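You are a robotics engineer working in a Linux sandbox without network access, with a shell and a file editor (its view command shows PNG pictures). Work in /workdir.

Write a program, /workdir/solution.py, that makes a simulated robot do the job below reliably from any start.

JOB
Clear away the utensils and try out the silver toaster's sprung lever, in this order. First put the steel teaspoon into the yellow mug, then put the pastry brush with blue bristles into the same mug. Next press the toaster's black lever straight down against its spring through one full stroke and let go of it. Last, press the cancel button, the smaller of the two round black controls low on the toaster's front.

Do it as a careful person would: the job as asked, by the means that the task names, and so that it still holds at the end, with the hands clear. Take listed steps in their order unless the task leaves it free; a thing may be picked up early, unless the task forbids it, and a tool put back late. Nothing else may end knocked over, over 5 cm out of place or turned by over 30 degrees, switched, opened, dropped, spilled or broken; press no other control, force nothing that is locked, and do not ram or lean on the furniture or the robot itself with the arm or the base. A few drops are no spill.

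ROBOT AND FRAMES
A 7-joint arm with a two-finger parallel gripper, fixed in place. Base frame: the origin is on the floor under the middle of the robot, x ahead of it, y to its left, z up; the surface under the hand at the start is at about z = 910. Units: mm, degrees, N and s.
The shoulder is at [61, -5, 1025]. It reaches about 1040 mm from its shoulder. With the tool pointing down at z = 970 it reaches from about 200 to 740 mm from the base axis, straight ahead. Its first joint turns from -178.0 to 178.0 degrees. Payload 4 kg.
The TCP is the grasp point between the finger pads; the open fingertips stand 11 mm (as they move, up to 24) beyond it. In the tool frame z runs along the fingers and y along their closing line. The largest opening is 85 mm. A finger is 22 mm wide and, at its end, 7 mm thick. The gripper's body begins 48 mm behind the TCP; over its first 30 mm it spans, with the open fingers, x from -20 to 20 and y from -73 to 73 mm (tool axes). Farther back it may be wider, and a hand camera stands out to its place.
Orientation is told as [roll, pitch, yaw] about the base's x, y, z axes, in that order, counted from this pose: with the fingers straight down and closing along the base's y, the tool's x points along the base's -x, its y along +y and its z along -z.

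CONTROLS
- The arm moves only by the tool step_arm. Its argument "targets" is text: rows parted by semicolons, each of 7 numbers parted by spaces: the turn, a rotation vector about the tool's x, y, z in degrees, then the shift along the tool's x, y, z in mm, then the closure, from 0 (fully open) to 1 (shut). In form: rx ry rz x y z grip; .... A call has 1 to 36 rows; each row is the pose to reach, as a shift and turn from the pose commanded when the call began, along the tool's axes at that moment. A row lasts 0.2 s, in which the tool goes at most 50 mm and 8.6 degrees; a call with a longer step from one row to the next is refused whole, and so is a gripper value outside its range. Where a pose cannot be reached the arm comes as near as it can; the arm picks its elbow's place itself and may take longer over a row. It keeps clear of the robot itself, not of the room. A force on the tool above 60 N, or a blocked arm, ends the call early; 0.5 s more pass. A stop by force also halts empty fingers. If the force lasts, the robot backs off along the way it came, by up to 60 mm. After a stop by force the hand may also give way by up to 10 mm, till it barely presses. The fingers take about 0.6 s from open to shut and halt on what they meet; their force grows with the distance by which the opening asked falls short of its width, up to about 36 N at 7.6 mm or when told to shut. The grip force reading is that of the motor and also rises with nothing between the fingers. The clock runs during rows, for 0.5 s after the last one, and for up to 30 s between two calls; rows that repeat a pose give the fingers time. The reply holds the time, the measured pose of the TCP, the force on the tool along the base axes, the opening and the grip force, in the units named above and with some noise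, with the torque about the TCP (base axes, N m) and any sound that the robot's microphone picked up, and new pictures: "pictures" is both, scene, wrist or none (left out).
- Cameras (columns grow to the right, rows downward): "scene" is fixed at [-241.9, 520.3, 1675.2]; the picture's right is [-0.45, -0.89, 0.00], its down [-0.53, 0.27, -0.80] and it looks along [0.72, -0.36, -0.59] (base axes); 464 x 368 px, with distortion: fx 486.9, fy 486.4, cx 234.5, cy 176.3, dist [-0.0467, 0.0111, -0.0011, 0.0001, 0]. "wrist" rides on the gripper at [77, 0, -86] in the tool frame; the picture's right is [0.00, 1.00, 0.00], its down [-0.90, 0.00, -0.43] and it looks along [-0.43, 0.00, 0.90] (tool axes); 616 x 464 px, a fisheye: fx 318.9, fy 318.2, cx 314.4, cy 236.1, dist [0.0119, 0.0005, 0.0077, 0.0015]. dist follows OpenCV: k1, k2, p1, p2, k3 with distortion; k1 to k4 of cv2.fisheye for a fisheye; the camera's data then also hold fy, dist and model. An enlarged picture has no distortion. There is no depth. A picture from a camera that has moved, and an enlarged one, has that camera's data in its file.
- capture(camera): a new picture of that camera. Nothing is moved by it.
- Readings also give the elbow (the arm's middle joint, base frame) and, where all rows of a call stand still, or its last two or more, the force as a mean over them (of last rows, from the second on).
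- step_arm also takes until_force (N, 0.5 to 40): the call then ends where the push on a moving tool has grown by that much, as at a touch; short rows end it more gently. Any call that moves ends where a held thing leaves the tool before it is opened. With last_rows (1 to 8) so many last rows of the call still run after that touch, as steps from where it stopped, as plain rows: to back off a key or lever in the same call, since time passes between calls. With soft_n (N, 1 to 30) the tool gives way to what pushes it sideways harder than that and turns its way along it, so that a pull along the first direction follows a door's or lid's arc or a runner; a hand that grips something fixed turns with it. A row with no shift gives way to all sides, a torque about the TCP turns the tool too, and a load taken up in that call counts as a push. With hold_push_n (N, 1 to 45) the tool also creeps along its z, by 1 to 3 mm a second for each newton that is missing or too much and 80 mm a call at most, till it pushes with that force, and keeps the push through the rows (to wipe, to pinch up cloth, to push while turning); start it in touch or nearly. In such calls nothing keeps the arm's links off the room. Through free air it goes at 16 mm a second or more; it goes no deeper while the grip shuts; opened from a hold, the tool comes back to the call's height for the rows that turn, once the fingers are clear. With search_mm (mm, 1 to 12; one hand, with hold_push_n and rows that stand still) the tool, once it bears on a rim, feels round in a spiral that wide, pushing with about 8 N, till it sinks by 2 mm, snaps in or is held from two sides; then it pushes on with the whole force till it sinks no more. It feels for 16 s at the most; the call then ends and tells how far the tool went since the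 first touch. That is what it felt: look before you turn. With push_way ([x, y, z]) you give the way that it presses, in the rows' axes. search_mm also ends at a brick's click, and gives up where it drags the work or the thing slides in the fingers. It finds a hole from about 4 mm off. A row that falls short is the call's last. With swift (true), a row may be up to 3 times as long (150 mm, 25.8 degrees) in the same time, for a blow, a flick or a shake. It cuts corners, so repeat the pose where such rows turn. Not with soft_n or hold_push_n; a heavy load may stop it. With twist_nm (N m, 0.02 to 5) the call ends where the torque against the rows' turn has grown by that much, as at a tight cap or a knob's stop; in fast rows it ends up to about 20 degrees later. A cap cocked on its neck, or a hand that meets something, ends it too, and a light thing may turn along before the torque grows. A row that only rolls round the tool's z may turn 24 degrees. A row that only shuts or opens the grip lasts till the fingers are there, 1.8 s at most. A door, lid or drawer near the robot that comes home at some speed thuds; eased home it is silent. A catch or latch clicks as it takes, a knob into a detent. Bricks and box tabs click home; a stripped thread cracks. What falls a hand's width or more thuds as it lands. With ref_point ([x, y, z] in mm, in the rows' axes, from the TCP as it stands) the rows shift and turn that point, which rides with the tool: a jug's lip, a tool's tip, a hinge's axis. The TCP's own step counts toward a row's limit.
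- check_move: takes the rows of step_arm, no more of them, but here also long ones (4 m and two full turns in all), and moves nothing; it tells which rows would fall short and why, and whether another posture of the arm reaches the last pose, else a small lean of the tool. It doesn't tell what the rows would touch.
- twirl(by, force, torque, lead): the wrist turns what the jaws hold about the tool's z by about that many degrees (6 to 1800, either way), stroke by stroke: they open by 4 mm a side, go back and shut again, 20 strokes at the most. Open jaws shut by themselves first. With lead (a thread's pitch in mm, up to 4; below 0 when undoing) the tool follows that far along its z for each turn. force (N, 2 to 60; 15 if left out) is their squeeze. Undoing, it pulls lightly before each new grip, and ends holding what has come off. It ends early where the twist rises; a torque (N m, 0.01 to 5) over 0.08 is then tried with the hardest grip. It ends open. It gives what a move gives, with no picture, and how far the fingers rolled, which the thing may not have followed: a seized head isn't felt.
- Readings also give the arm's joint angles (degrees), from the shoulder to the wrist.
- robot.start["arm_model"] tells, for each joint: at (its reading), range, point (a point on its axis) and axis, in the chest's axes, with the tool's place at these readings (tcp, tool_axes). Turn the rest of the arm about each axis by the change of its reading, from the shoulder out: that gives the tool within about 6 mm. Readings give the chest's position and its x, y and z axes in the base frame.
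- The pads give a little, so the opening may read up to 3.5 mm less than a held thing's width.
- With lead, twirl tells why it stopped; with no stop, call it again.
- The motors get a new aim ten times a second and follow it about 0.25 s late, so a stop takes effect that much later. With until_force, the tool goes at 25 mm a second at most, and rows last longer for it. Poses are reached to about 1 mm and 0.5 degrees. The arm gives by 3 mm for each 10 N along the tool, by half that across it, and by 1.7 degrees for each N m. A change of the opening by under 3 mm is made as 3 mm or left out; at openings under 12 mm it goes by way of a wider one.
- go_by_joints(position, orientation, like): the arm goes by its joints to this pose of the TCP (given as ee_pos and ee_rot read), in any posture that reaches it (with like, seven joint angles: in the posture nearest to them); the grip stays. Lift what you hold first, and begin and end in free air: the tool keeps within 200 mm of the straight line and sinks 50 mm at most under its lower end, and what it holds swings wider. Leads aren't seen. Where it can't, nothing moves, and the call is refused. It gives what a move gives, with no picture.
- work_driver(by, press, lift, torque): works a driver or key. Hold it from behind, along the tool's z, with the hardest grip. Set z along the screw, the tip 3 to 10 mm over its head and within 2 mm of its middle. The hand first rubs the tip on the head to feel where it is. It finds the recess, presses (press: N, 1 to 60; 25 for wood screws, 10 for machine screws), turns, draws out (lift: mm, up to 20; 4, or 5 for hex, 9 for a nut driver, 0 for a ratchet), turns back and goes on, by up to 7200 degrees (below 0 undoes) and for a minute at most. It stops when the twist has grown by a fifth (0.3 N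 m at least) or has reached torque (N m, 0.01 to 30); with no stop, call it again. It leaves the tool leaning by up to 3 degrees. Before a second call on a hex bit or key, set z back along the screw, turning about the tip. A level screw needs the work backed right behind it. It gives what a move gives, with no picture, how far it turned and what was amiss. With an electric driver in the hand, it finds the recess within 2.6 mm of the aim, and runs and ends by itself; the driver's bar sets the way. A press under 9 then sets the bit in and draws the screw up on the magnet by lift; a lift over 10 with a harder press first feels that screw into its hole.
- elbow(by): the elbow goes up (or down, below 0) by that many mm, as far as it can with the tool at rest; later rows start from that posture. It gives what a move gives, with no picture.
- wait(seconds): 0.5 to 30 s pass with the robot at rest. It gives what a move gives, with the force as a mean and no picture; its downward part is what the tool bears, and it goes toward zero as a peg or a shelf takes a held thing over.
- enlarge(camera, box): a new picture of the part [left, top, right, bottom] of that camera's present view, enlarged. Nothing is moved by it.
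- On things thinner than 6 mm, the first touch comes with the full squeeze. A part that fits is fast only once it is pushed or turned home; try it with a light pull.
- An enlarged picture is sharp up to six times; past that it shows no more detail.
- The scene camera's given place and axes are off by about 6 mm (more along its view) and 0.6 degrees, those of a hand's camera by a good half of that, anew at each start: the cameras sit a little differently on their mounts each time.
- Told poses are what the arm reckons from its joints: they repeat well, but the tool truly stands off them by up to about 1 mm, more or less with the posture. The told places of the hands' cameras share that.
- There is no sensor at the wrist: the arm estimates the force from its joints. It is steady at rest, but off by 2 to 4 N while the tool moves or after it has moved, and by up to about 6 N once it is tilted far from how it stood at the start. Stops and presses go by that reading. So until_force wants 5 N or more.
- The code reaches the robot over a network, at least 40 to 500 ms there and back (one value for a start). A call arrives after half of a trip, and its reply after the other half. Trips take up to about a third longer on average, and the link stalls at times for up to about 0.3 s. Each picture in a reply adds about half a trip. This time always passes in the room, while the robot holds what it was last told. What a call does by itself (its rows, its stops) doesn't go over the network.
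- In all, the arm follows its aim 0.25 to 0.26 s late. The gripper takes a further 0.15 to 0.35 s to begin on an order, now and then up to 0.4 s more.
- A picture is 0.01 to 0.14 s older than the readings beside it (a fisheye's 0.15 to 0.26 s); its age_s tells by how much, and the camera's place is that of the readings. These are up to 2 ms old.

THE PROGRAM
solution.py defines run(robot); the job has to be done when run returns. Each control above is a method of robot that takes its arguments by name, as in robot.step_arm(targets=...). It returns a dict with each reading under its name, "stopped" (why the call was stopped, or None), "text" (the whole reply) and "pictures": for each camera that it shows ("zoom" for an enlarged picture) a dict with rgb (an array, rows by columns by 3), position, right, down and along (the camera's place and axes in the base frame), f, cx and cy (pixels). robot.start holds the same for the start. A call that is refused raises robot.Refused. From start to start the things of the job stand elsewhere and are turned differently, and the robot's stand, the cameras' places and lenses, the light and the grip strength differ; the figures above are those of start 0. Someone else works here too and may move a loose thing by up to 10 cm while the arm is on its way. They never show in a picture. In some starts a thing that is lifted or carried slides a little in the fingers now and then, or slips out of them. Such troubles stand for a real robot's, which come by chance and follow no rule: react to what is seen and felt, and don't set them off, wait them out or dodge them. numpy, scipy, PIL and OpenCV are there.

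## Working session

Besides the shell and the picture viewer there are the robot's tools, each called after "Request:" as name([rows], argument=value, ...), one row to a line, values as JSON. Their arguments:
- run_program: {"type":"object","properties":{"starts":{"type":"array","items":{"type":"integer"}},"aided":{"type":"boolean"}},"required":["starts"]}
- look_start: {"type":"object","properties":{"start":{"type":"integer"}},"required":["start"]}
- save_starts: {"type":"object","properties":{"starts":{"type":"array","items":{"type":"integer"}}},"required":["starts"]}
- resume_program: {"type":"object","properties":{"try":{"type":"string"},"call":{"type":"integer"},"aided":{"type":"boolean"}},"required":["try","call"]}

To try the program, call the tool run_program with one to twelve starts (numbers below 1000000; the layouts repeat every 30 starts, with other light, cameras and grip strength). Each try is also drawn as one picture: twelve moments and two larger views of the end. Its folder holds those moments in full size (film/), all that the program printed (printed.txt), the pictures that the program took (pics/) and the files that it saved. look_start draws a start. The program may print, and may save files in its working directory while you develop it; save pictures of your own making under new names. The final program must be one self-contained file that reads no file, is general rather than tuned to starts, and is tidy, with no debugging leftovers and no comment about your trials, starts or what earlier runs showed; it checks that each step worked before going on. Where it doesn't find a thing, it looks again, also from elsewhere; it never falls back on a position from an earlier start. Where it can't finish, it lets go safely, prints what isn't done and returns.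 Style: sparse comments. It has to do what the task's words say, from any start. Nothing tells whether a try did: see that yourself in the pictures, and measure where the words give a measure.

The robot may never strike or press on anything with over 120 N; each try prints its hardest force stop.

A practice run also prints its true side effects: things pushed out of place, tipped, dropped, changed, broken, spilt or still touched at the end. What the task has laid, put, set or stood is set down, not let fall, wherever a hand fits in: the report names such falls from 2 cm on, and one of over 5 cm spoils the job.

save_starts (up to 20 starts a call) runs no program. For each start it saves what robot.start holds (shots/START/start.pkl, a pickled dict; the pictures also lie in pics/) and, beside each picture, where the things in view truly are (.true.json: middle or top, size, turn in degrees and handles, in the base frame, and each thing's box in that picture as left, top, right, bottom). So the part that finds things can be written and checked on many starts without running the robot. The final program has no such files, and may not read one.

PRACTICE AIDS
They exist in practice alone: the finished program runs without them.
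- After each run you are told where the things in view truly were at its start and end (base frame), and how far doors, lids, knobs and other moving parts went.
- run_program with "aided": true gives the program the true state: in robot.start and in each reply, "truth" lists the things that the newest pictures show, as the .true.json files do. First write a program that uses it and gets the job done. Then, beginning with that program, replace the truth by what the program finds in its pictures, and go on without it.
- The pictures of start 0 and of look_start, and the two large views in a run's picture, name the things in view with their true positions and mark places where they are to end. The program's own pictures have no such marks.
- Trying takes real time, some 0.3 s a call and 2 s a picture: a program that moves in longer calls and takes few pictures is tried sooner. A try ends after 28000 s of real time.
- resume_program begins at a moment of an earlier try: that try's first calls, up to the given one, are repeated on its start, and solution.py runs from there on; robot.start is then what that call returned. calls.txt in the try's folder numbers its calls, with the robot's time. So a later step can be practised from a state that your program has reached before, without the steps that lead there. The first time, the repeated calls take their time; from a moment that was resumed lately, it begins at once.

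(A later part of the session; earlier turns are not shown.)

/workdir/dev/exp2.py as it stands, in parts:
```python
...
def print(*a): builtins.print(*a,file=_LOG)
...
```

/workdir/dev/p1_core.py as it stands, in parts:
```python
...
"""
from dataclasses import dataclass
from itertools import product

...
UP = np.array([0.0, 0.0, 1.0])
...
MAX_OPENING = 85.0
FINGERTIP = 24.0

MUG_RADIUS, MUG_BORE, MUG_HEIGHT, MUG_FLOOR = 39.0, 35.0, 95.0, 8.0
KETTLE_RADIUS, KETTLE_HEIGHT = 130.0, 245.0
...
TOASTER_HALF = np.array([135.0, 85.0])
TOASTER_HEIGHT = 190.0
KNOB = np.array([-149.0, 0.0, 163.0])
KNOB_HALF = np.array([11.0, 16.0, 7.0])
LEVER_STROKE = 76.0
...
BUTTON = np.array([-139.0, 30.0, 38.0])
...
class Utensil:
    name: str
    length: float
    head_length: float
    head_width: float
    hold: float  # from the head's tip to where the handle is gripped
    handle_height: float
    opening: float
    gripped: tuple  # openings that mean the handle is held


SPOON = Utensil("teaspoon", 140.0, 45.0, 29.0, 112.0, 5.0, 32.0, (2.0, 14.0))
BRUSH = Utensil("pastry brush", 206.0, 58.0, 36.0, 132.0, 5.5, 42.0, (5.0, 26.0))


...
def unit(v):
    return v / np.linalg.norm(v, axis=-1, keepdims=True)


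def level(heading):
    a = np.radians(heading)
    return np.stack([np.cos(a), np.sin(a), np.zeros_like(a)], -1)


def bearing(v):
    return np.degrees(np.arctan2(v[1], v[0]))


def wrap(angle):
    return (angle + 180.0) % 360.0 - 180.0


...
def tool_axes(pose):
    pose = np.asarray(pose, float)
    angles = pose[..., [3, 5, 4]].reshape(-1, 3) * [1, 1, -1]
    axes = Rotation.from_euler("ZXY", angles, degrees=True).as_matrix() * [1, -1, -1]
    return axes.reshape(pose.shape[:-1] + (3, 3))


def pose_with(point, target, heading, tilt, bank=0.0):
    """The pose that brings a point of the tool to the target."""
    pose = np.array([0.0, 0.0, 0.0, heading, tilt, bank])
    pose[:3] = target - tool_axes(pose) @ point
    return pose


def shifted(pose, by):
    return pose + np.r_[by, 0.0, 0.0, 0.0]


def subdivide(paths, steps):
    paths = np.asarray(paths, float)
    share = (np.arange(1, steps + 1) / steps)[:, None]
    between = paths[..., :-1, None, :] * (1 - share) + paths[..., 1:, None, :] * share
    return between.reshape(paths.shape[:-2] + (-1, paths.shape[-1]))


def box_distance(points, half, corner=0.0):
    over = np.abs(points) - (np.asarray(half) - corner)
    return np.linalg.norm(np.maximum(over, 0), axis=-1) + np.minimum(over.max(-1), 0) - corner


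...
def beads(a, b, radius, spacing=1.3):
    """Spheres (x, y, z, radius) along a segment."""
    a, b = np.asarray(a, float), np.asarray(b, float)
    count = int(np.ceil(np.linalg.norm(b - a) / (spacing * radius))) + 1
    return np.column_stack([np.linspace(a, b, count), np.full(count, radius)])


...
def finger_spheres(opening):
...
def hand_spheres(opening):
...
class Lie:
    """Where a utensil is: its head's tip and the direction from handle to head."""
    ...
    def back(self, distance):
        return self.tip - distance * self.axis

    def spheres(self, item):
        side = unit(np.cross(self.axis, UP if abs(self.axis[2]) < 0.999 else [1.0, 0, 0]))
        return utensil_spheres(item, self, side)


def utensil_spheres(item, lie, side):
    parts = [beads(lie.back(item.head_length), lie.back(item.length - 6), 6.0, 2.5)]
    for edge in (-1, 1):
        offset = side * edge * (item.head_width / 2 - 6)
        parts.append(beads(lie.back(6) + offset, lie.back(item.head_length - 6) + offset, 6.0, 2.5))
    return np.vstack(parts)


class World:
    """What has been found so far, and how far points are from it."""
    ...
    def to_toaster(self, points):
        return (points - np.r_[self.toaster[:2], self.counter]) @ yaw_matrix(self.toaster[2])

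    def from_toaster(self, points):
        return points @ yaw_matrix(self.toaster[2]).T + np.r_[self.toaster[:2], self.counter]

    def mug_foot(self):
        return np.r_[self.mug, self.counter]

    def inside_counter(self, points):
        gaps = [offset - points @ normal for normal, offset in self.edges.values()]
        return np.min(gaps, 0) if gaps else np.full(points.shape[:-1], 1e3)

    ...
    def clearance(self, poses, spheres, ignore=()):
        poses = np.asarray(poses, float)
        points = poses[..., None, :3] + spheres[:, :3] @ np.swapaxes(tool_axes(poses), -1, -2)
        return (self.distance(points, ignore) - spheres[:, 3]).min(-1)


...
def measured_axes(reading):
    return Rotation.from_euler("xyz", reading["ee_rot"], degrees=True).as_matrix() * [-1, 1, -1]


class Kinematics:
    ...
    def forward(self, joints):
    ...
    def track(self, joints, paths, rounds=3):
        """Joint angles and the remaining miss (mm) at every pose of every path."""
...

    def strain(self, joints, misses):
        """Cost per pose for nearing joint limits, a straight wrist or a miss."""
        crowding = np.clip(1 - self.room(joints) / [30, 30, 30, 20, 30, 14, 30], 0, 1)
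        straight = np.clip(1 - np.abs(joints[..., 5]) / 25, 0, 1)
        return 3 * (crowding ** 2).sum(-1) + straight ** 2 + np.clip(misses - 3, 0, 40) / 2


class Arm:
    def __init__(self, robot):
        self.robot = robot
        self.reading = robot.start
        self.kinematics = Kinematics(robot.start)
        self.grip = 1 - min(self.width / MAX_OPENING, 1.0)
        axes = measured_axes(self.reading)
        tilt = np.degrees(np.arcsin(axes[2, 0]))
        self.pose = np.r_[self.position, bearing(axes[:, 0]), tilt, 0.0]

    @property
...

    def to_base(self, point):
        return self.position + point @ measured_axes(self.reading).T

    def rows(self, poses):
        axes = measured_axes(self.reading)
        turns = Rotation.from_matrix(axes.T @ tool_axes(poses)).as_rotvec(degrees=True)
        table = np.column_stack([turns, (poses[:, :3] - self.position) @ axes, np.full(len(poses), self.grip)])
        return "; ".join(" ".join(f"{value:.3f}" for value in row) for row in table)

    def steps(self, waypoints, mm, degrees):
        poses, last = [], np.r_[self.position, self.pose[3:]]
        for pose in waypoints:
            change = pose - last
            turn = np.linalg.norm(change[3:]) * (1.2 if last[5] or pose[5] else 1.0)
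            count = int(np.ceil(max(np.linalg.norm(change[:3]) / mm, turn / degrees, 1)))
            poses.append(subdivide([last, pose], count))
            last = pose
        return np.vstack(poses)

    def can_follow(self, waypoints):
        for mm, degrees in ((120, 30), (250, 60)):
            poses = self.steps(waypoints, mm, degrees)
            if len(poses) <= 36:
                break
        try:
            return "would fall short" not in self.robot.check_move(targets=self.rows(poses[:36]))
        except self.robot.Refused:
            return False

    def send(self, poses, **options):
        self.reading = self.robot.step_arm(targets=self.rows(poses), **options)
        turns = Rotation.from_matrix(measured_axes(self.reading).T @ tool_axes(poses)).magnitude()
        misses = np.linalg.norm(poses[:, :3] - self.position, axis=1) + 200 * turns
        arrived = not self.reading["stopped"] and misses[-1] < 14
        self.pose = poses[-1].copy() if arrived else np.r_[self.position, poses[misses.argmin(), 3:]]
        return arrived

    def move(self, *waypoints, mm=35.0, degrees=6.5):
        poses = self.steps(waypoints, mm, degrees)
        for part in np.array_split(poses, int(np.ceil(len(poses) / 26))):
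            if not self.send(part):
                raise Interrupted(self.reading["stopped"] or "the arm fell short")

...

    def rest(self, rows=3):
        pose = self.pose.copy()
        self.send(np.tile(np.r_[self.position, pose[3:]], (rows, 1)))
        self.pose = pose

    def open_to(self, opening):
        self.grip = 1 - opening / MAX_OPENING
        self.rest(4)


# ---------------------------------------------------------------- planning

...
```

```bash
cd /workdir && python - <<'E'
import re
s=open('dev/p1_core.py').read()
s=s.replace("MUG_RADIUS, MUG_BORE, MUG_HEIGHT, MUG_FLOOR = 39.0, 35.0, 95.0, 8.0","MUG_RADIUS, MUG_BORE, MUG_HEIGHT, MUG_FLOOR = 39.0, 35.0, 95.0, 6.0")
s=s.replace("FINGERTIP = 24.0\n","FINGERTIP = 24.0\nCAMERA = np.array([77.0, 0.0, -86.0])\n")
s=s.replace('''    hold: float  # from the head's tip to where the handle is gripped
    handle_height: float
    opening: float
    gripped: tuple  # openings that mean the handle is held


SPOON = Utensil("teaspoon", 140.0, 45.0, 29.0, 112.0, 5.0, 32.0, (2.0, 14.0))
BRUSH = Utensil("pastry brush", 206.0, 58.0, 36.0, 132.0, 5.5, 42.0, (5.0, 26.0))
''','''    holds: tuple  # from the head's tip to where the handle may be gripped, best first
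    handle_height: float
    opening: float
    gripped: tuple  # openings that mean the handle is held


SPOON = Utensil("teaspoon", 140.0, 45.0, 29.0, (112.0, 124.0, 88.0, 66.0), 5.0, 32.0, (2.0, 14.0))
BRUSH = Utensil("pastry brush", 206.0, 58.0, 36.0, (132.0, 114.0, 155.0, 182.0, 85.0), 5.5, 42.0, (6.0, 22.5))
''')
# kinematics strain
a=s.index("    def strain(self, joints, misses):"); b=s.index("class Arm:")
s=s[:a]+'''    def elbow_and_wrist(self, joints):
        points = self.forward(joints.reshape(-1, 7))[2].reshape(joints.shape + (3,))
        return points[..., 3, :], points[..., 5, :]

    def swing(self, joints):
        """How far the elbow stands beside the upright plane through shoulder and wrist."""
        elbow, wrist = self.elbow_and_wrist(joints)
        return np.abs(((elbow - self.points[1]) * unit(np.cross(UP, wrist - self.points[1]))).sum(-1))

    def strain(self, joints, misses):
        """Cost per pose for nearing joint limits, a straight wrist, a low elbow or a miss."""
        crowding = np.clip(1 - self.room(joints) / [30, 30, 30, 20, 30, 18, 50], 0, 1)
        straight = np.clip(1 - np.abs(joints[..., 5]) / 30, 0, 1)
        swing = np.clip(self.swing(joints) - 100, 0, None) / 150
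        return 4 * (crowding ** 2).sum(-1) + 2 * straight ** 2 + swing ** 2 + np.clip(misses - 3, 0, 40) / 2


'''+s[b:]
s=s.replace('''    def rest(self, rows=3):
        pose = self.pose.copy()
        self.send(np.tile(np.r_[self.position, pose[3:]], (rows, 1)))
        self.pose = pose

    def open_to(self, opening):
        self.grip = 1 - opening / MAX_OPENING
        self.rest(4)
''','''    def rest(self, rows, **options):
        self.reading = self.robot.step_arm(targets="; ".join([f"0 0 0 0 0 0 {self.grip:.4f}"] * rows), **options)

    def open_to(self, opening):
        grip = 1 - opening / MAX_OPENING
        if grip != self.grip:
            self.grip = grip
            self.rest(4)

    def raise_elbow(self):
        if self.kinematics.swing(self.joints) > 70:
            with suppress(self.robot.Refused):
                self.reading = self.robot.elbow(by=300)
''')
s=s.replace("from dataclasses import dataclass\n","from contextlib import suppress\nfrom dataclasses import dataclass\n")
s=s.replace('''        try:
            return "would fall short" not in self.robot.check_move(targets=self.rows(poses[:36]))
        except self.robot.Refused:
            return False
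''','''        with suppress(self.robot.Refused):
            return "would fall short" not in self.robot.check_move(targets=self.rows(poses[:36]))
        return False
''')
a=s.index("# ---------------------------------------------------------------- planning")
s=s[:a]+'''# ---------------------------------------------------------------- routes

@dataclass
class Plan:
    """Poses to pass once the first of them is reached, and how poor a choice they are."""
    poses: list
    cost: float = 0.0
    choice: object = None


def tightness(gap, wanted):
    """Cost of a clearance: none from the wanted one on, prohibitive near contact."""
    return 4 * np.clip(1 - gap / wanted, 0, None) ** 2 + 50 * (gap < 0.2 * wanted)


class Planner:
    def __init__(self, arm, world):
        self.arm, self.world = arm, world
        self.random = np.random.default_rng(0)

    def effort(self, joints, paths):
        """What each pose of each path asks of the arm, and by how much the tool would miss it."""
        kinematics = self.arm.kinematics
        joints, misses = kinematics.track(joints, paths)
        elbow, wrist = kinematics.elbow_and_wrist(joints)
        forearm = np.stack([elbow, (elbow + wrist) / 2, (elbow + 3 * wrist) / 4], -2)
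        gap = self.world.distance(forearm).min(-1) - 60
        return kinematics.strain(joints, misses) + tightness(gap, 60), misses

    def rank(self, plans):
        """Adds what each plan asks of the arm, and sorts by cost."""
        plans = sorted((plan for plan in plans if plan.cost < 50), key=lambda plan: plan.cost)[:200]
        if not plans:
            return []
        shoulder = self.arm.kinematics.points[1]
        paths = np.array([plan.poses for plan in plans])
        first = paths[:, 0]
        facing = bearing((first[:, :3] - shoulder).T)
        home = np.column_stack([shoulder + 400 * level(facing) + 125 * UP, facing, np.zeros((len(first), 2))])
        seed = np.tile([0.0, 13, 0, 78, 0, 89, 0], (len(first), 1))
        seed[:, 0] = facing
        best = np.full(len(plans), np.inf)
        offset = wrap(first[:, 3] - facing)
        for turn in (offset, offset - 360 * np.sign(offset)):
            turned = paths.copy()
            turned[..., 3] += (facing + turn - first[:, 3])[:, None]
            lead = subdivide(np.stack([home, turned[:, 0]], 1), 12)
            effort = self.effort(seed, np.concatenate([lead, subdivide(turned, 2)], 1))[0]
            best = np.minimum(best, effort[:, 11:].max(1))
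        ranked = [Plan(plan.poses, plan.cost + effort, plan.choice) for plan, effort in zip(plans, best)]
        return sorted((plan for plan in ranked if plan.cost < 50), key=lambda plan: plan.cost)

    def candidates(self, start, goal, count):
        """Routes of six poses: up, across by two free points, and down."""
        routes = np.tile(subdivide([start, goal], 3)[[0, 0, 0, 1, 2, 2]], (count, 1, 1))
        routes[:, :2] = start
        draw = self.random
        spread = draw.uniform(0, 1, (count, 1)) ** 1.5
        spread[0] = 0
        low = min(start[2], goal[2])
        height = np.where(spread > 0, draw.uniform(low, max(low + 40, self.world.counter + 330), (count, 1)), 0)
        detour = draw.normal(0, 110, (count, 1, 2)) + draw.normal(0, 70, (count, 2, 2))
        routes[:, 2:4, :2] += spread[..., None] * detour
        routes[:, 2:4, 2] = np.maximum(routes[:, 2:4, 2] - 60 * spread, height)
        for end in (1, 4):
            routes[:, end, 2] += np.maximum(height[:, 0] - routes[:, end, 2], 0) * draw.uniform(0, 1, count)
        share = np.sort(np.clip([1 / 3, 2 / 3] + spread * draw.normal(0, 0.3, (count, 2)), 0, 1))
        routes[:, 2:4, 3] = start[3] + share * (goal[3] - start[3])
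        upright = routes[:, 2:4, 4] * draw.uniform(0, 1, (count, 1))
        routes[:, 2:4, 4] += spread * (draw.normal(0, 15, (count, 1)) - upright)
        return routes

    def route_cost(self, routes, spheres, load):
        world = self.world
        poses = np.concatenate([routes[:, :1], subdivide(routes, 6)], 1)
        gap = world.clearance(poses, spheres)
        strides = np.linalg.norm(np.diff(poses, axis=1, prepend=poses[:, :1]) * [1, 1, 1, 2, 2, 2], axis=2)
        travel = np.cumsum(strides, 1)
        # Near either end no more room is asked for than that end itself has.
        wanted = np.minimum(gap[:, :1] + 0.2 * travel, gap[:, -1:] + 0.2 * (travel[:, -1:] - travel))
        shortfall = (np.minimum(wanted, 45.0) - gap).clip(0)
        blocked = (gap < np.minimum(wanted - 3, 14.0)).any(1)
        lowest = poses[..., :3] + tool_axes(poses) @ (FINGERTIP * UP if load is None else load)
        height = lowest[..., 2] - world.counter
        risk = np.ones_like(height)
        if world.mug is not None:
            beside_mug = np.linalg.norm(lowest[..., :2] - world.mug, axis=-1) < 200
            risk += 3.0 * beside_mug * (height < MUG_HEIGHT + 25 + 50 * len(world.in_mug))
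        if load is not None:
            risk += height / 100 + 3 * np.clip(1 - world.inside_counter(lowest) / 130, 0, 3)
            risk += 2.0 * (box_distance(world.to_toaster(lowest)[..., :2], TOASTER_HALF) < 40)
        return (risk * strides).sum(1) / 600 + (shortfall.max(1) / 15) ** 2 + 100 * blocked

    def routes(self, plan, spheres, load, count):
        """Clear routes through the plan that the joints should manage, best first, with their costs."""
        start, poses = self.arm.pose, np.array(plan.poses)
        turn = wrap(poses[0, 3] - start[3])
        paths, costs = [], []
        for change in (turn, turn - 360 * np.sign(turn)):
            turned = poses + [0, 0, 0, start[3] + change - poses[0, 3], 0, 0]
            if abs(self.arm.joints[6] + change) > 290:
                continue
            routes = self.candidates(start, turned[0], count)
            cost = self.route_cost(routes, spheres, load)
            for i in np.argsort(cost)[:count // 5]:
                if cost[i] < 100:
                    paths.append(np.vstack([routes[i], turned[1:]]))
                    costs.append(cost[i])
        if not paths:
            return []
        effort, misses = self.effort(self.arm.joints, subdivide(paths, 4))
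        costs = costs + 0.5 * effort[:, 4:].max(1) + effort[:, 19:].max(1)
        return [(costs[i], paths[i]) for i in np.argsort(costs) if misses[i].max() < 25 and costs[i] < 45]

    def reach(self, plans, held=None):
        """Takes the arm to the first pose of the best plan that it can carry out; None if there is none."""
        arm = self.arm
        spheres = np.vstack([hand_spheres(arm.width), finger_spheres(arm.width)[::2]])
        load, speed = None, dict(mm=35.0, degrees=6.5)
        if held is not None:
            spheres = np.vstack([spheres, held.spheres()])
            load, speed = held.lie.back(held.item.length / 2), dict(mm=22.0, degrees=5.0)
        ranked = self.rank(plans)
        if ranked:
            arm.raise_elbow()
        for count, group in ((120, ranked[:3]), (120, ranked[3:8]), (400, ranked[:14:2])):
            options = [(plan.cost + 0.5 * cost, path, plan)
                       for plan in group for cost, path in self.routes(plan, spheres, load, count)[:3]]
            for _, path, plan in sorted(options, key=lambda option: option[0]):
                if arm.can_follow(path[1:]):
                    arm.move(*path[1:6], **speed)
                    return Plan(list(path[5:]), plan.cost, plan.choice)
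        return None
'''
s=s.replace('''    def spheres(self, item):
        side = unit(np.cross(self.axis, UP if abs(self.axis[2]) < 0.999 else [1.0, 0, 0]))
        return utensil_spheres(item, self, side)


def utensil_spheres(item, lie, side):
    parts = [beads(lie.back(item.head_length), lie.back(item.length - 6), 6.0, 2.5)]
    for edge in (-1, 1):
        offset = side * edge * (item.head_width / 2 - 6)
        parts.append(beads(lie.back(6) + offset, lie.back(item.head_length - 6) + offset, 6.0, 2.5))
    return np.vstack(parts)
''','''    def moved_from(self, other, length):
        return max(np.linalg.norm(self.back(d) - other.back(d)) for d in (0.0, length))


@dataclass
class Held:
    """A utensil in the fingers; its lie is in the tool frame."""
    item: Utensil
    lie: Lie
    grip: object

    def spheres(self):
        item, lie = self.item, self.lie
        parts = [beads(lie.back(item.head_length), lie.back(item.length - 6), 6.0, 2.5)]
        for edge in (-1, 1):
            offset = np.array([0.0, edge * (item.head_width / 2 - 6), 0.0])
            parts.append(beads(lie.back(6) + offset, lie.back(item.head_length - 6) + offset, 6.0, 2.5))
        return np.vstack(parts)
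''')
s=s.replace('''    def steps(self, waypoints, mm, degrees):
        poses, last = [], np.r_[self.position, self.pose[3:]]
        for pose in waypoints:
            change = pose - last
''','''    def steps(self, waypoints, mm, degrees):
        poses, last = [], np.r_[self.position, self.pose[3:]]
        turns = 360 * np.round((last[3] - waypoints[0][3]) / 360)
        for pose in waypoints:
            pose = pose + [0, 0, 0, turns, 0, 0]
            change = pose - last
''')
s=s.replace('''        self.pose = poses[-1].copy() if arrived else np.r_[self.position, poses[misses.argmin(), 3:]]
        return arrived
''','''        self.pose = poses[-1].copy() if arrived else self.measured_pose(poses[misses.argmin(), 3])
        return arrived
''')
s=s.replace('''        axes = measured_axes(self.reading)
        tilt = np.degrees(np.arcsin(axes[2, 0]))
        self.pose = np.r_[self.position, bearing(axes[:, 0]), tilt, 0.0]
''','''        self.pose = self.measured_pose(0.0)
''')
s=s.replace('''    def to_base(self, point):
        return self.position + point @ measured_axes(self.reading).T
''','''    def measured_pose(self, near_heading):
        turn = Rotation.from_matrix(measured_axes(self.reading) * [1, -1, -1])
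        heading, bank, tilt = turn.as_euler("ZXY", degrees=True)
        return np.r_[self.position, near_heading + wrap(heading - near_heading), -tilt, bank]

    def to_base(self, lie):
        axes = measured_axes(self.reading)
        return Lie(self.position + axes @ lie.tip, axes @ lie.axis)
''')
open('dev/p1_core.py','w').write(s)
E
cat > dev/p3_plans.py <<'E'


# ---------------------------------------------------------------- ways to do each step

@dataclass(frozen=True)
class Grip:
    """How a lying utensil is taken: `offset` puts the hand beside it, `flipped` the camera over its handle."""
    hold: float
    tilt: float
    bank: float = 0.0
    offset: float = 0.0
    flipped: bool = False

    @property
    def suits_mug(self):
        return not self.flipped and self.tilt > 0 and self.hold > MUG_HEIGHT + 8

    def opening(self, item):
        return item.opening + 1.4 * abs(self.offset) - 0.4 * abs(self.bank)

    def lie(self, item):
        """The gripped utensil in the tool frame."""
        slope = np.radians(self.tilt)
        across = -np.clip(self.tilt / 5, -5, 5)
        depth = (item.handle_height - (11 - abs(across)) * abs(np.sin(slope))) / np.cos(slope)
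        axis = np.array([np.cos(slope), 0.0, np.sin(slope)]) * (-1 if self.flipped else 1)
        return Lie(np.array([across, 0.0, FINGERTIP - depth]) + self.hold * axis, axis)

    def pose(self, item, lie):
        """The pose in which the fingertips just touch what the utensil lies on."""
        heading = bearing(lie.axis) + 180 * self.flipped
        rise = (self.opening(item) / 2 + 7) * abs(np.sin(np.radians(self.bank)))
        target = lie.back(self.hold) + self.offset * level(heading + 90) + rise * UP
        return pose_with(self.lie(item).back(self.hold), target, heading, self.tilt, self.bank)


def grip_room(world, item, grip, pose):
    """Clearance of the hand on its last way down to the pose."""
    line = subdivide([shifted(pose, 100 * UP), pose], 5)
    ignore = (item.name, "counter") + (("toaster",) if pose[2] > world.counter + TOASTER_HEIGHT else ())
    return min(world.clearance(line, hand_spheres(grip.opening(item)), ignore[:2]).min(),
               world.clearance(line, finger_spheres(grip.opening(item)), ignore).min() + 2)


def grasp_plans(world, item, failed=()):
    lie, plans = world.lying[item], []
    sidesteps = [(0, 0)] + [(side * offset, -side * bank) for side in (-1, 1)
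                            for offset, bank in ((7, 0), (13, 0), (13, 7), (7, 14), (0, 22))]
    tilts = (25, 17, 33, 9, 2, -12, -25, -38)
    for (order, hold), tilt, (offset, bank), flipped in product(enumerate(item.holds), tilts, sidesteps, (False, True)):
        grip = Grip(hold, tilt, bank, offset, flipped)
        cost = 0.4 * order + abs(offset) / 20 + (bank / 9) ** 2 + 1.5 * failed.count(grip)
        cost += abs(tilt - 25) / 14 if grip.suits_mug else 5 + abs(abs(tilt) - 20) / 30 + flipped / 2
        plans.append(Plan([], cost, grip))
    plans.sort(key=lambda plan: plan.cost)
    clear = []
    for plan in plans:
        pose = plan.choice.pose(item, lie)
        plan.poses = [shifted(pose, 90 * UP), pose]
        plan.cost += tightness(grip_room(world, item, plan.choice, pose), 24)
        if plan.cost < 50:
            clear.append(plan)
        if sum(not other.choice.suits_mug for other in clear) >= 80:
            break
    return clear


def set_down_plans(world, held, near):
    """Free places on the counter, best where the usual grip will fit afterwards."""
    item, plans = held.item, []
    usual = Grip(item.holds[0], 25)
    grip = Grip(held.grip.hold, held.grip.tilt, held.grip.bank, 0.0, held.grip.flipped)
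    for distance, way, heading in product((0, 60, 120, 200), range(0, 360, 45), range(0, 360, 30)):
        middle = np.r_[near[:2], world.counter + item.handle_height] + distance * level(way)
        lie = Lie(middle + item.length / 2 * level(heading), level(heading))
        outline = np.array([lie.back(d) for d in np.linspace(0, item.length, 6)])
        room = min(world.distance(outline, ("counter",)).min(), world.inside_counter(outline).min())
        if room < 35 or (distance == 0 and way):
            continue
        pose = grip.pose(item, lie)
        cost = distance / 150 + abs(wrap(heading - bearing(middle))) / 90 + tightness(room, 90)
        cost += tightness(grip_room(world, item, grip, pose), 30)
        cost += tightness(grip_room(world, item, usual, usual.pose(item, lie)), 40)
        plans.append(Plan([shifted(pose, 45 * UP), pose], cost, lie))
    return plans


def mug_poses(world, held, heading):
    """Over the mug with a view of it, turning, over its mouth, in its mouth, on its floor, and drawn back."""
    foot, out, tip = world.mug_foot(), level(heading), held.lie.tip
    pitch = np.degrees(np.arctan2(held.lie.axis[0], held.lie.axis[2]))
    lean = np.clip(pitch - 52, 15, 22)
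    extra = 45 if world.in_mug else 0
    ahead = 14 if held.item is BRUSH else lean - 18
    depth = tip[2] + 45 + extra
    view = pose_with(np.array([CAMERA[0] - 0.3 * (depth - CAMERA[2]), 0, depth]), foot + MUG_HEIGHT * UP, heading, 0)
    over = foot + (MUG_HEIGHT + 30 + extra) * UP + 0.6 * ahead * out
    tilt = lean - pitch
    turning = pose_with(tip, (view[:3] + tool_axes(view) @ tip + over) / 2, heading, (tilt - 6) / 2)
    entry = pose_with(tip, over, heading, tilt - 6)
    mouth = pose_with(tip, foot + (MUG_HEIGHT - 15) * UP + 0.7 * ahead * out, heading, tilt - 6)
    floor = pose_with(tip, foot + MUG_FLOOR * UP + ahead * out, heading, tilt)
    return [view, turning, entry, mouth, floor, shifted(floor, 15 * UP - 60 * tool_axes(floor)[:, 2])]


def mug_plans(world, held):
    plans = []
    for heading in range(0, 360, 10):
        poses = mug_poses(world, held, heading)
        line = subdivide(poses, 3)
        gap = min(world.clearance(line, hand_spheres(held.item.opening), (SPOON.name,)).min(),
                  world.clearance(line[:6], held.spheres()).min() + 8)
        cost = tightness(gap, 28)
        for lie in world.in_mug.values():
            cost += 1.5 * (1 - unit(lie.axis[:2]) @ level(heading)[:2])
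        plans.append(Plan(poses, cost, heading))
    return plans


def leading_point(axes, way):
    """The part of the shut fingertips that is foremost along a way, and how far it reaches."""
    corners = np.array([[x, y, FINGERTIP] for x in (-11.0, 11.0) for y in (-6.5, 6.5)])
    reach = corners @ axes.T @ way
    weights = np.exp((reach - reach.max()) / 1.5)
    return weights @ corners / weights.sum(), reach.max()


def facing_toaster(world, swivel, tilt):
    return world.toaster[2] + swivel + (180 if tilt < 0 else 0)


def lever_poses(world, swivel, tilt):
    """Over the knob, on it, and at the end of its stroke."""
    heading, inward = facing_toaster(world, swivel, tilt), level(world.toaster[2])
    axes, middle = tool_axes([0, 0, 0, heading, tilt, 0]), FINGERTIP * UP
    ahead = leading_point(axes, inward)[1] - axes @ middle @ inward
    above = KNOB + [0, 0, KNOB_HALF[2]]
    above[0] = -TOASTER_HALF[0] - 6 - ahead
    top = pose_with(middle, world.from_toaster(above), heading, tilt)
    return [shifted(top, 35 * UP), top, shifted(top, -LEVER_STROKE * UP)]


def lever_plans(world):
    plans = []
    for swivel, tilt in product((0, -20, 20, -40, 40, -55, 55), (-15, -22, -30, -38, 45, 52)):
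        poses = lever_poses(world, swivel, tilt)
        gap = world.clearance(subdivide(poses, 3), hand_spheres(0), ("knob",)).min()
        cost = abs(swivel) / 30 + (abs(tilt) - 15) / 15 + tightness(gap, 16)
        plans.append(Plan(poses, cost, (swivel, tilt)))
    return plans


def button_poses(world, swivel, tilt):
    """Well before the button, close to it, and with it pressed home."""
    heading, inward = facing_toaster(world, swivel, tilt), level(world.toaster[2])
    axes = tool_axes([0, 0, 0, heading, tilt, 0])
    touching = pose_with(leading_point(axes, inward)[0], world.from_toaster(BUTTON), heading, tilt)
    return [shifted(touching, -25 * inward - 30 * axes[:, 2]), shifted(touching, -10 * inward),
            shifted(touching, 2 * inward)]


def button_plans(world):
    plans = []
    for swivel, tilt in product((0, -15, 15, -30, -45, -60), (-32, -40, -48, -56, -64, 48, 56, 64, 72)):
        poses = button_poses(world, swivel, tilt)
        line = subdivide(poses, 3)
        gap = min(world.clearance(line, hand_spheres(0)).min(),
                  world.clearance(line, finger_spheres(0), ("toaster",)).min())
        cost = abs(swivel) / 30 + abs(abs(tilt) - 56) / 15 + tightness(gap, 18)
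        plans.append(Plan(poses, cost, (swivel, tilt)))
    return plans


def view_plans(world, target, distance):
    """Poses from which the hand camera looks down on the target."""
    plans, facing = [], bearing(target)
    for swivel, tilt, farther in product(range(-120, 121, 30), (10, 25, 40), (0, 60, 130)):
        point = CAMERA + (distance + farther) * np.array([-0.25, 0.0, 0.97])
        pose = pose_with(point, target, facing + swivel, tilt)
        gap = world.clearance(pose, hand_spheres(MAX_OPENING))
        cost = abs(swivel) / 90 + abs(tilt - 18) / 20 + farther / 70 + tightness(gap, 60)
        plans.append(Plan([pose, pose], cost))
    return plans


def lookouts(shoulder, counter):
    """Poses high over the counter from which all of it can be seen."""
    far = [(azimuth, 500, 340, 22) for azimuth in (-55, -20, 15, 48)]
    near = [(azimuth, 380, 315, 4) for azimuth in (48, 15, -20, -55)]
    return [np.r_[(shoulder + radius * level(azimuth))[:2], counter + height, azimuth, tilt, 0.0]
            for azimuth, radius, height, tilt in far + near]
E
cat > dev/sim.py <<'E'
"""offline planner test with a fake arm"""
import sys,time,pickle,json,os
src=open('/workdir/dev/p1_core.py').read()+open('/workdir/dev/p3_plans.py').read()
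exec(compile(src,'sol','exec'))
def truth(things, name):
    for t in things:
        if t['name'] == name: return t
def true_lie(th, item):
    t = truth(th, item.name); ax = level(t['yaw'])
    if (np.array(t['centre']) - t['handles'][0]) @ ax < 0: ax = -ax
    return Lie(np.r_[t['centre'][:2], t['foot_top_z'][0] + item.handle_height] + ax * item.length / 2, ax)
def things(n):
    out=[]
    for m in (n%30,n%30+30):
      for c in ('scene','wrist'):
        f=f'/workdir/shots/{m}/pics/000_{c}.true.json'
        if os.path.exists(f): out+=json.load(open(f))['things']
    return out
def true_world(th):
    w = World(); t = truth(th, 'toaster lever'); d = np.array(t['centre']) - t['handles'][0]
    yaw = bearing(d); w.toaster = np.r_[(np.array(t['handles'][0]) + 150 * level(yaw))[:2], yaw]
    w.kettle = w.from_toaster(np.array([5., -482, 0]))[:2]
    for n, a, o in (('back', 0, 248), ('left', 90, 345), ('front', 180, 358)):
        w.edges[n] = (level(yaw + a), o + level(yaw + a)[:2] @ w.toaster[:2])
    t = truth(th, 'mug'); w.mug = (np.array(t['centre']) - 18.5 * level(t['yaw']))[:2]; w.mug_handle = t['yaw']
    for it in (SPOON, BRUSH): w.lying[it] = true_lie(th, it)
    return w
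class FakeArm(Arm):
    def __init__(self,s):
        class R: start=s
        super().__init__(R); self.reading=dict(s); self.worst=0
    def can_follow(self,wp):
        j,m=self.kinematics.track(self.joints,self.steps(wp,35,6.5)[None]); return m.max()<4
    def send(self,poses,**k):
        j,m=self.kinematics.track(self.joints,poses[None]); self.reading['joint angles']=j[0,-1]; self.reading['ee_pos']=poses[-1,:3]
        self.worst=max(self.worst,self.kinematics.swing(j).max()); self.pose=poses[-1].copy(); return True
    def open_to(self,o): self.reading['grip_width']=o
    def raise_elbow(self):
        if self.kinematics.swing(self.joints)>70:
            q=self.joints
            for k in range(60):
                tcp,tool,pts,ax=self.kinematics.forward(q[None]); J=np.concatenate([np.cross(ax,tcp[:,None]-pts)/300,ax],2)[0].T
                n=np.linalg.svd(J)[2][-1]; c=[q+2*n,q-2*n]; c=[x for x in c if self.kinematics.room(x).min()>min(15,self.kinematics.room(q).min())]
                c=[x for x in c if self.kinematics.swing(x)<self.kinematics.swing(q)-.1]
                if not c: break
                q=self.kinematics.track(c[0],self.pose[None,None])[0][0,0]
            self.reading['joint angles']=q
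def setup(n):
    s=pickle.load(open(f'/workdir/shots/{n}/start.pkl','rb')); arm=FakeArm(s); w=true_world(things(n))
    L=lookouts(arm.kinematics.points[1],910); base=360*round((arm.pose[3]-arm.joints[6])/360)
    arm.move(np.r_[arm.pose[:3],(arm.pose[3]+L[0][3]+base)/2,0,0],*[p+[0,0,0,base,0,0] for p in L])
    return arm,w,Planner(arm,w)
def stow(arm,w,pl,item,out):
    for k in range(3):
        arm.open_to(item.opening); p=pl.reach(grasp_plans(w,item))
        if p is None: out.append('NOGRASP'); return False
        g=p.choice; out.append(f'{item.name[:1]}:{p.cost:.1f} h{g.hold:.0f} t{g.tilt}'+(f' o{g.offset}'if g.offset else '')+(f' b{g.bank}'if g.bank else '')+(' F'if g.flipped else '')+f' r{grip_room(w,item,g,p.poses[1]):.0f}')
        arm.move(p.poses[1]); arm.open_to(10); held=Held(item,g.lie(item),g); lie=w.lying.pop(item); arm.move(shifted(p.poses[1],45*UP))
        if g.suits_mug:
            p=pl.reach(mug_plans(w,held),held)
            if p is None: out.append('NOMUG'); return False
            arm.move(*p.poses[1:5]); out.append(f'm:{p.cost:.1f} {p.choice} j7={arm.joints[6]:.0f}'); arm.move(p.poses[5]); a=tool_axes(p.poses[4])
            w.in_mug[item]=Lie(p.poses[4][:3]+a@held.lie.tip-w.mug_foot(),unit(a@held.lie.axis+.15*level(p.choice))); return True
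        p=pl.reach(set_down_plans(w,held,lie.back(item.length/2)),held)
        if p is None: out.append('NOSET'); return False
        arm.move(p.poses[1],p.poses[0]); w.lying[item]=p.choice; out.append(f'set:{p.cost:.1f}')
if __name__=='__main__':
  for n in map(int,sys.argv[1:]):
    t0=time.time(); arm,w,pl=setup(n); out=[]
    if stow(arm,w,pl,SPOON,out) and stow(arm,w,pl,BRUSH,out):
        arm.open_to(0)
        for f in (lever_plans,button_plans):
            p=pl.reach(f(w))
            if p is None: out.append('NO'+f.__name__); continue
            out.append(f'{f.__name__[0].upper()}:{p.cost:.1f} {p.choice}'); arm.move(*p.poses[1:],p.poses[0]); w.lever_down=LEVER_STROKE
    print(n,' | '.join(out),f'sw{arm.worst:.0f} {time.time()-t0:.0f}s',flush=True)
E
export OMP_NUM_THREADS=1; (python dev/sim.py $(seq 0 14) > /tmp/a.txt 2>&1 &  python dev/sim.py $(seq 15 29) > /tmp/b.txt 2>&1; wait); cat /tmp/a.txt /tmp/b.txt
```

```text
0 t:2.5 h112 t2 o-7 r16 | m:3.4 110 j7=20 | p:0.0 h132 t25 r37 | m:0.2 120 j7=51 | L:0.3 (0, -15) | B:0.7 (0, -48) sw94 6s
1 t:0.0 h112 t25 r54 | m:2.3 190 j7=-61 | p:0.0 h132 t25 r37 | m:0.1 200 j7=-60 | L:1.0 (0, -30) | B:0.7 (0, -48) sw97 6s
2 t:0.0 h112 t25 r152 | m:3.6 220 j7=-74 | p:0.0 h132 t25 r37 | NOMUG sw242 9s
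3 NOGRASP sw134 4s
4 t:0.0 h112 t25 r93 | m:0.2 110 j7=37 | p:0.0 h132 t25 r37 | m:0.3 120 j7=45 | L:0.6 (0, -22) | B:1.1 (-15, -48) sw168 5s
5 t:0.0 h112 t25 r124 | m:0.2 150 j7=63 | p:0.0 h132 t25 r37 | m:1.6 150 j7=47 | L:0.1 (0, -15) | B:0.6 (0, -48) sw143 6s
6 t:0.0 h112 t25 r107 | m:0.0 80 j7=65 | p:0.0 h132 t25 r37 | m:0.1 80 j7=66 | L:0.4 (0, -15) | B:0.6 (0, -48) sw66 5s
7 t:1.4 h112 t25 o-13 b7 r81 | m:0.0 90 j7=47 | p:0.0 h132 t25 r37 | m:0.0 100 j7=52 | L:0.4 (0, -15) | B:0.6 (0, -48) sw112 4s
8 t:0.8 h112 t25 r79 | m:0.0 90 j7=49 | p:0.0 h132 t25 r37 | m:0.0 100 j7=54 | L:0.2 (0, -15) | B:0.6 (0, -48) sw103 5s
9 t:2.6 h112 t9 o13 b-7 r19 | m:0.5 140 j7=47 | p:0.0 h132 t25 r37 | m:0.1 140 j7=67 | L:0.2 (0, -15) | B:1.0 (-15, -48) sw60 6s
10 t:0.0 h112 t25 r53 | m:0.0 80 j7=56 | p:0.0 h132 t25 r37 | m:0.0 90 j7=55 | L:0.4 (0, -15) | B:0.6 (0, -48) sw103 4s
11 t:1.2 h112 t33 o-7 r75 | m:0.0 110 j7=66 | p:0.0 h132 t25 r37 | m:0.0 110 j7=59 | L:0.4 (0, -15) | B:0.6 (0, -48) sw235 5s
12 t:2.1 h112 t2 r85 | m:0.4 230 j7=-38 | p:0.0 h132 t25 r37 | m:0.2 230 j7=-61 | L:0.6 (0, -15) | B:1.0 (-15, -48) sw87 5s
13 t:0.6 h112 t25 o-7 r136 | m:0.0 270 j7=-41 | p:0.0 h132 t25 r37 | m:0.0 260 j7=-42 | L:1.0 (0, -30) | B:0.7 (0, 56) sw283 5s
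14 t:2.3 h112 t9 r52 | m:0.1 80 j7=61 | p:0.0 h132 t25 r37 | m:0.0 80 j7=60 | L:0.4 (0, -15) | B:0.6 (0, -48) sw177 5s
15 t:0.0 h112 t25 r57 | m:0.2 130 j7=74 | p:0.0 h132 t25 r37 | m:0.5 130 j7=77 | L:0.2 (0, -15) | B:1.0 (-15, -48) sw210 5s
16 t:3.8 h112 t2 o-13 b7 r42 | NOMUG sw35 6s
17 t:2.9 h112 t2 o13 b-7 r23 | m:0.4 150 j7=31 | p:0.0 h132 t25 r37 | m:0.0 150 j7=58 | L:1.1 (-20, -22) | B:1.1 (-30, 56) sw85 6s
18 t:1.0 h112 t17 r152 | m:0.0 70 j7=49 | p:0.0 h132 t25 r37 | m:0.0 70 j7=53 | L:0.8 (0, -22) | B:1.0 (-15, -48) sw50 4s
19 t:0.6 h112 t17 r104 | m:0.0 70 j7=47 | p:0.0 h132 t25 r37 | m:0.0 70 j7=54 | L:0.5 (0, -15) | B:1.1 (-15, -48) sw118 4s
20 t:0.7 h112 t25 r173 | m:0.0 220 j7=-45 | p:0.0 h132 t25 r37 | m:0.1 220 j7=-59 | L:0.4 (0, -15) | B:0.6 (0, -48) sw170 6s
21 t:0.0 h112 t25 r102 | m:0.0 230 j7=-50 | p:0.0 h132 t25 r37 | m:0.0 230 j7=-51 | L:2.2 (0, 45) | B:1.6 (-45, 56) sw59 6s
22 t:0.0 h112 t25 r31 | m:0.0 210 j7=-53 | p:0.0 h132 t25 r37 | m:0.0 210 j7=-55 | L:0.3 (0, -15) | B:0.7 (0, -48) sw77 6s
23 t:0.0 h112 t25 r164 | m:0.0 160 j7=41 | p:0.0 h132 t25 r37 | m:0.2 170 j7=52 | L:0.2 (0, -15) | B:1.0 (-15, -48) sw230 5s
24 t:1.3 h112 t25 o13 b-7 r30 | m:0.0 130 j7=45 | p:0.0 h132 t25 r37 | m:0.1 130 j7=46 | L:0.7 (0, -15) | B:1.0 (0, -48) sw67 5s
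25 t:6.7 h112 t25 o7 F r18 | set:1.3 | t:0.0 h112 t25 r65 | m:0.0 240 j7=-40 | p:0.0 h132 t25 r37 | m:0.3 240 j7=-64 | L:0.8 (0, -22) | B:1.0 (-15, -48) sw287 7s
26 t:0.6 h112 t17 r118 | m:0.0 110 j7=51 | p:0.0 h132 t25 r37 | m:0.0 110 j7=51 | L:0.3 (0, -15) | B:0.7 (0, -48) sw125 5s
27 t:0.3 h112 t25 r142 | m:0.7 110 j7=37 | p:0.0 h132 t25 r37 | m:3.4 240 j7=-120 | L:2.4 (0, 45) | B:1.1 (-15, -48) sw313 13s
28 t:1.3 h112 t25 o13 b-7 r26 | m:0.0 70 j7=63 | p:0.0 h132 t25 r37 | m:0.0 70 j7=64 | L:0.8 (0, -22) | B:1.0 (-15, -48) sw74 4s
29 t:0.6 h112 t17 r36 | m:0.3 110 j7=31 | p:0.0 h132 t25 r37 | m:0.2 120 j7=56 | L:0.5 (0, -22) | B:0.7 (0, -48) sw157 6s
```

```bash
cd /workdir && cat > /tmp/d.py <<'E'
import sys; sys.argv=['x']; __name__='d'
exec(open('/workdir/dev/sim.py').read())
np.set_printoptions(suppress=True,linewidth=200)
arm,w,pl=setup(3); arm.open_to(32)
print(arm.pose,arm.joints.round(), w.lying[SPOON])
r=pl.rank(grasp_plans(w,SPOON)); print([(round(p.cost,1),p.choice.tilt,p.choice.offset,p.choice.flipped) for p in r[:10]])
sp=hand_spheres(32)
for p in r[:2]:
    o=pl.routes(p,sp,None,120); print(len(o),[round(x[0],1) for x in o[:4]])
    if o: 
        j,m=arm.kinematics.track(arm.joints,subdivide(o[0][1][None],4)); print(o[0][1].round(),j[0,3::4].round(),m.max())
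arm,w,pl=setup(16); out=[]; stow(arm,w,pl,SPOON,out); print(out,arm.pose,arm.joints.round(),w.mug,w.toaster)
g=Grip(112,2,7,-13); held=Held(SPOON,g.lie(SPOON),g); P=mug_plans(w,held); print([round(p.cost,1) for p in P]); r=pl.rank(P); print([(round(p.cost,1),p.choice) for p in r])
E
python /tmp/d.py
```

```text
[ 282.95944581 -309.19077683 1225.          -55.            4.            0.        ] [ 74. -13. 113.  66.  14. 104. -11.] Lie(tip=array([233.46601933, 299.05866708, 915.        ]), axis=array([ 0.2923717 , -0.95630476,  0.        ]))
[(np.float64(0.7), 25, 0, False), (np.float64(1.0), 25, 7, False), (np.float64(1.1), 25, 0, False), (np.float64(1.1), 25, -7, False), (np.float64(1.1), 17, 0, False), (np.float64(1.3), 25, 13, False), (np.float64(1.4), 25, 7, False), (np.float64(1.4), 17, 7, False), (np.float64(1.4), 25, -13, False), (np.float64(1.5), 25, -7, False)]
0 []
0 []
['t:3.8 h112 t2 o-13 b7 r42', 'NOMUG'] [562.3791724  418.91723132 982.96628752 247.           2.           7.        ] [  42.   53.   -4.   36.   10.   91. -157.] [608.75         0.02146997] [602. 200.   0.]
[np.float64(185.0), np.float64(177.1), np.float64(155.0), np.float64(123.6), np.float64(89.8), np.float64(88.0), np.float64(91.2), np.float64(97.7), np.float64(99.6), np.float64(96.5), np.float64(99.6), np.float64(97.7), np.float64(91.2), np.float64(89.8), np.float64(75.6), np.float64(58.2), np.float64(1.0), np.float64(0.4), np.float64(0.4), np.float64(0.4), np.float64(0.4), np.float64(0.4), np.float64(0.4), np.float64(54.7), np.float64(79.0), np.float64(91.2), np.float64(100.5), np.float64(100.5), np.float64(100.5), np.float64(90.6), np.float64(76.5), np.float64(62.3), np.float64(89.8), np.float64(123.6), np.float64(155.0), np.float64(177.1)]
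[(np.float64(0.5), 220), (np.float64(0.9), 210), (np.float64(6.2), 200), (np.float64(7.3), 160), (np.float64(20.8), 190), (np.float64(20.9), 170), (np.float64(24.6), 180)]
```

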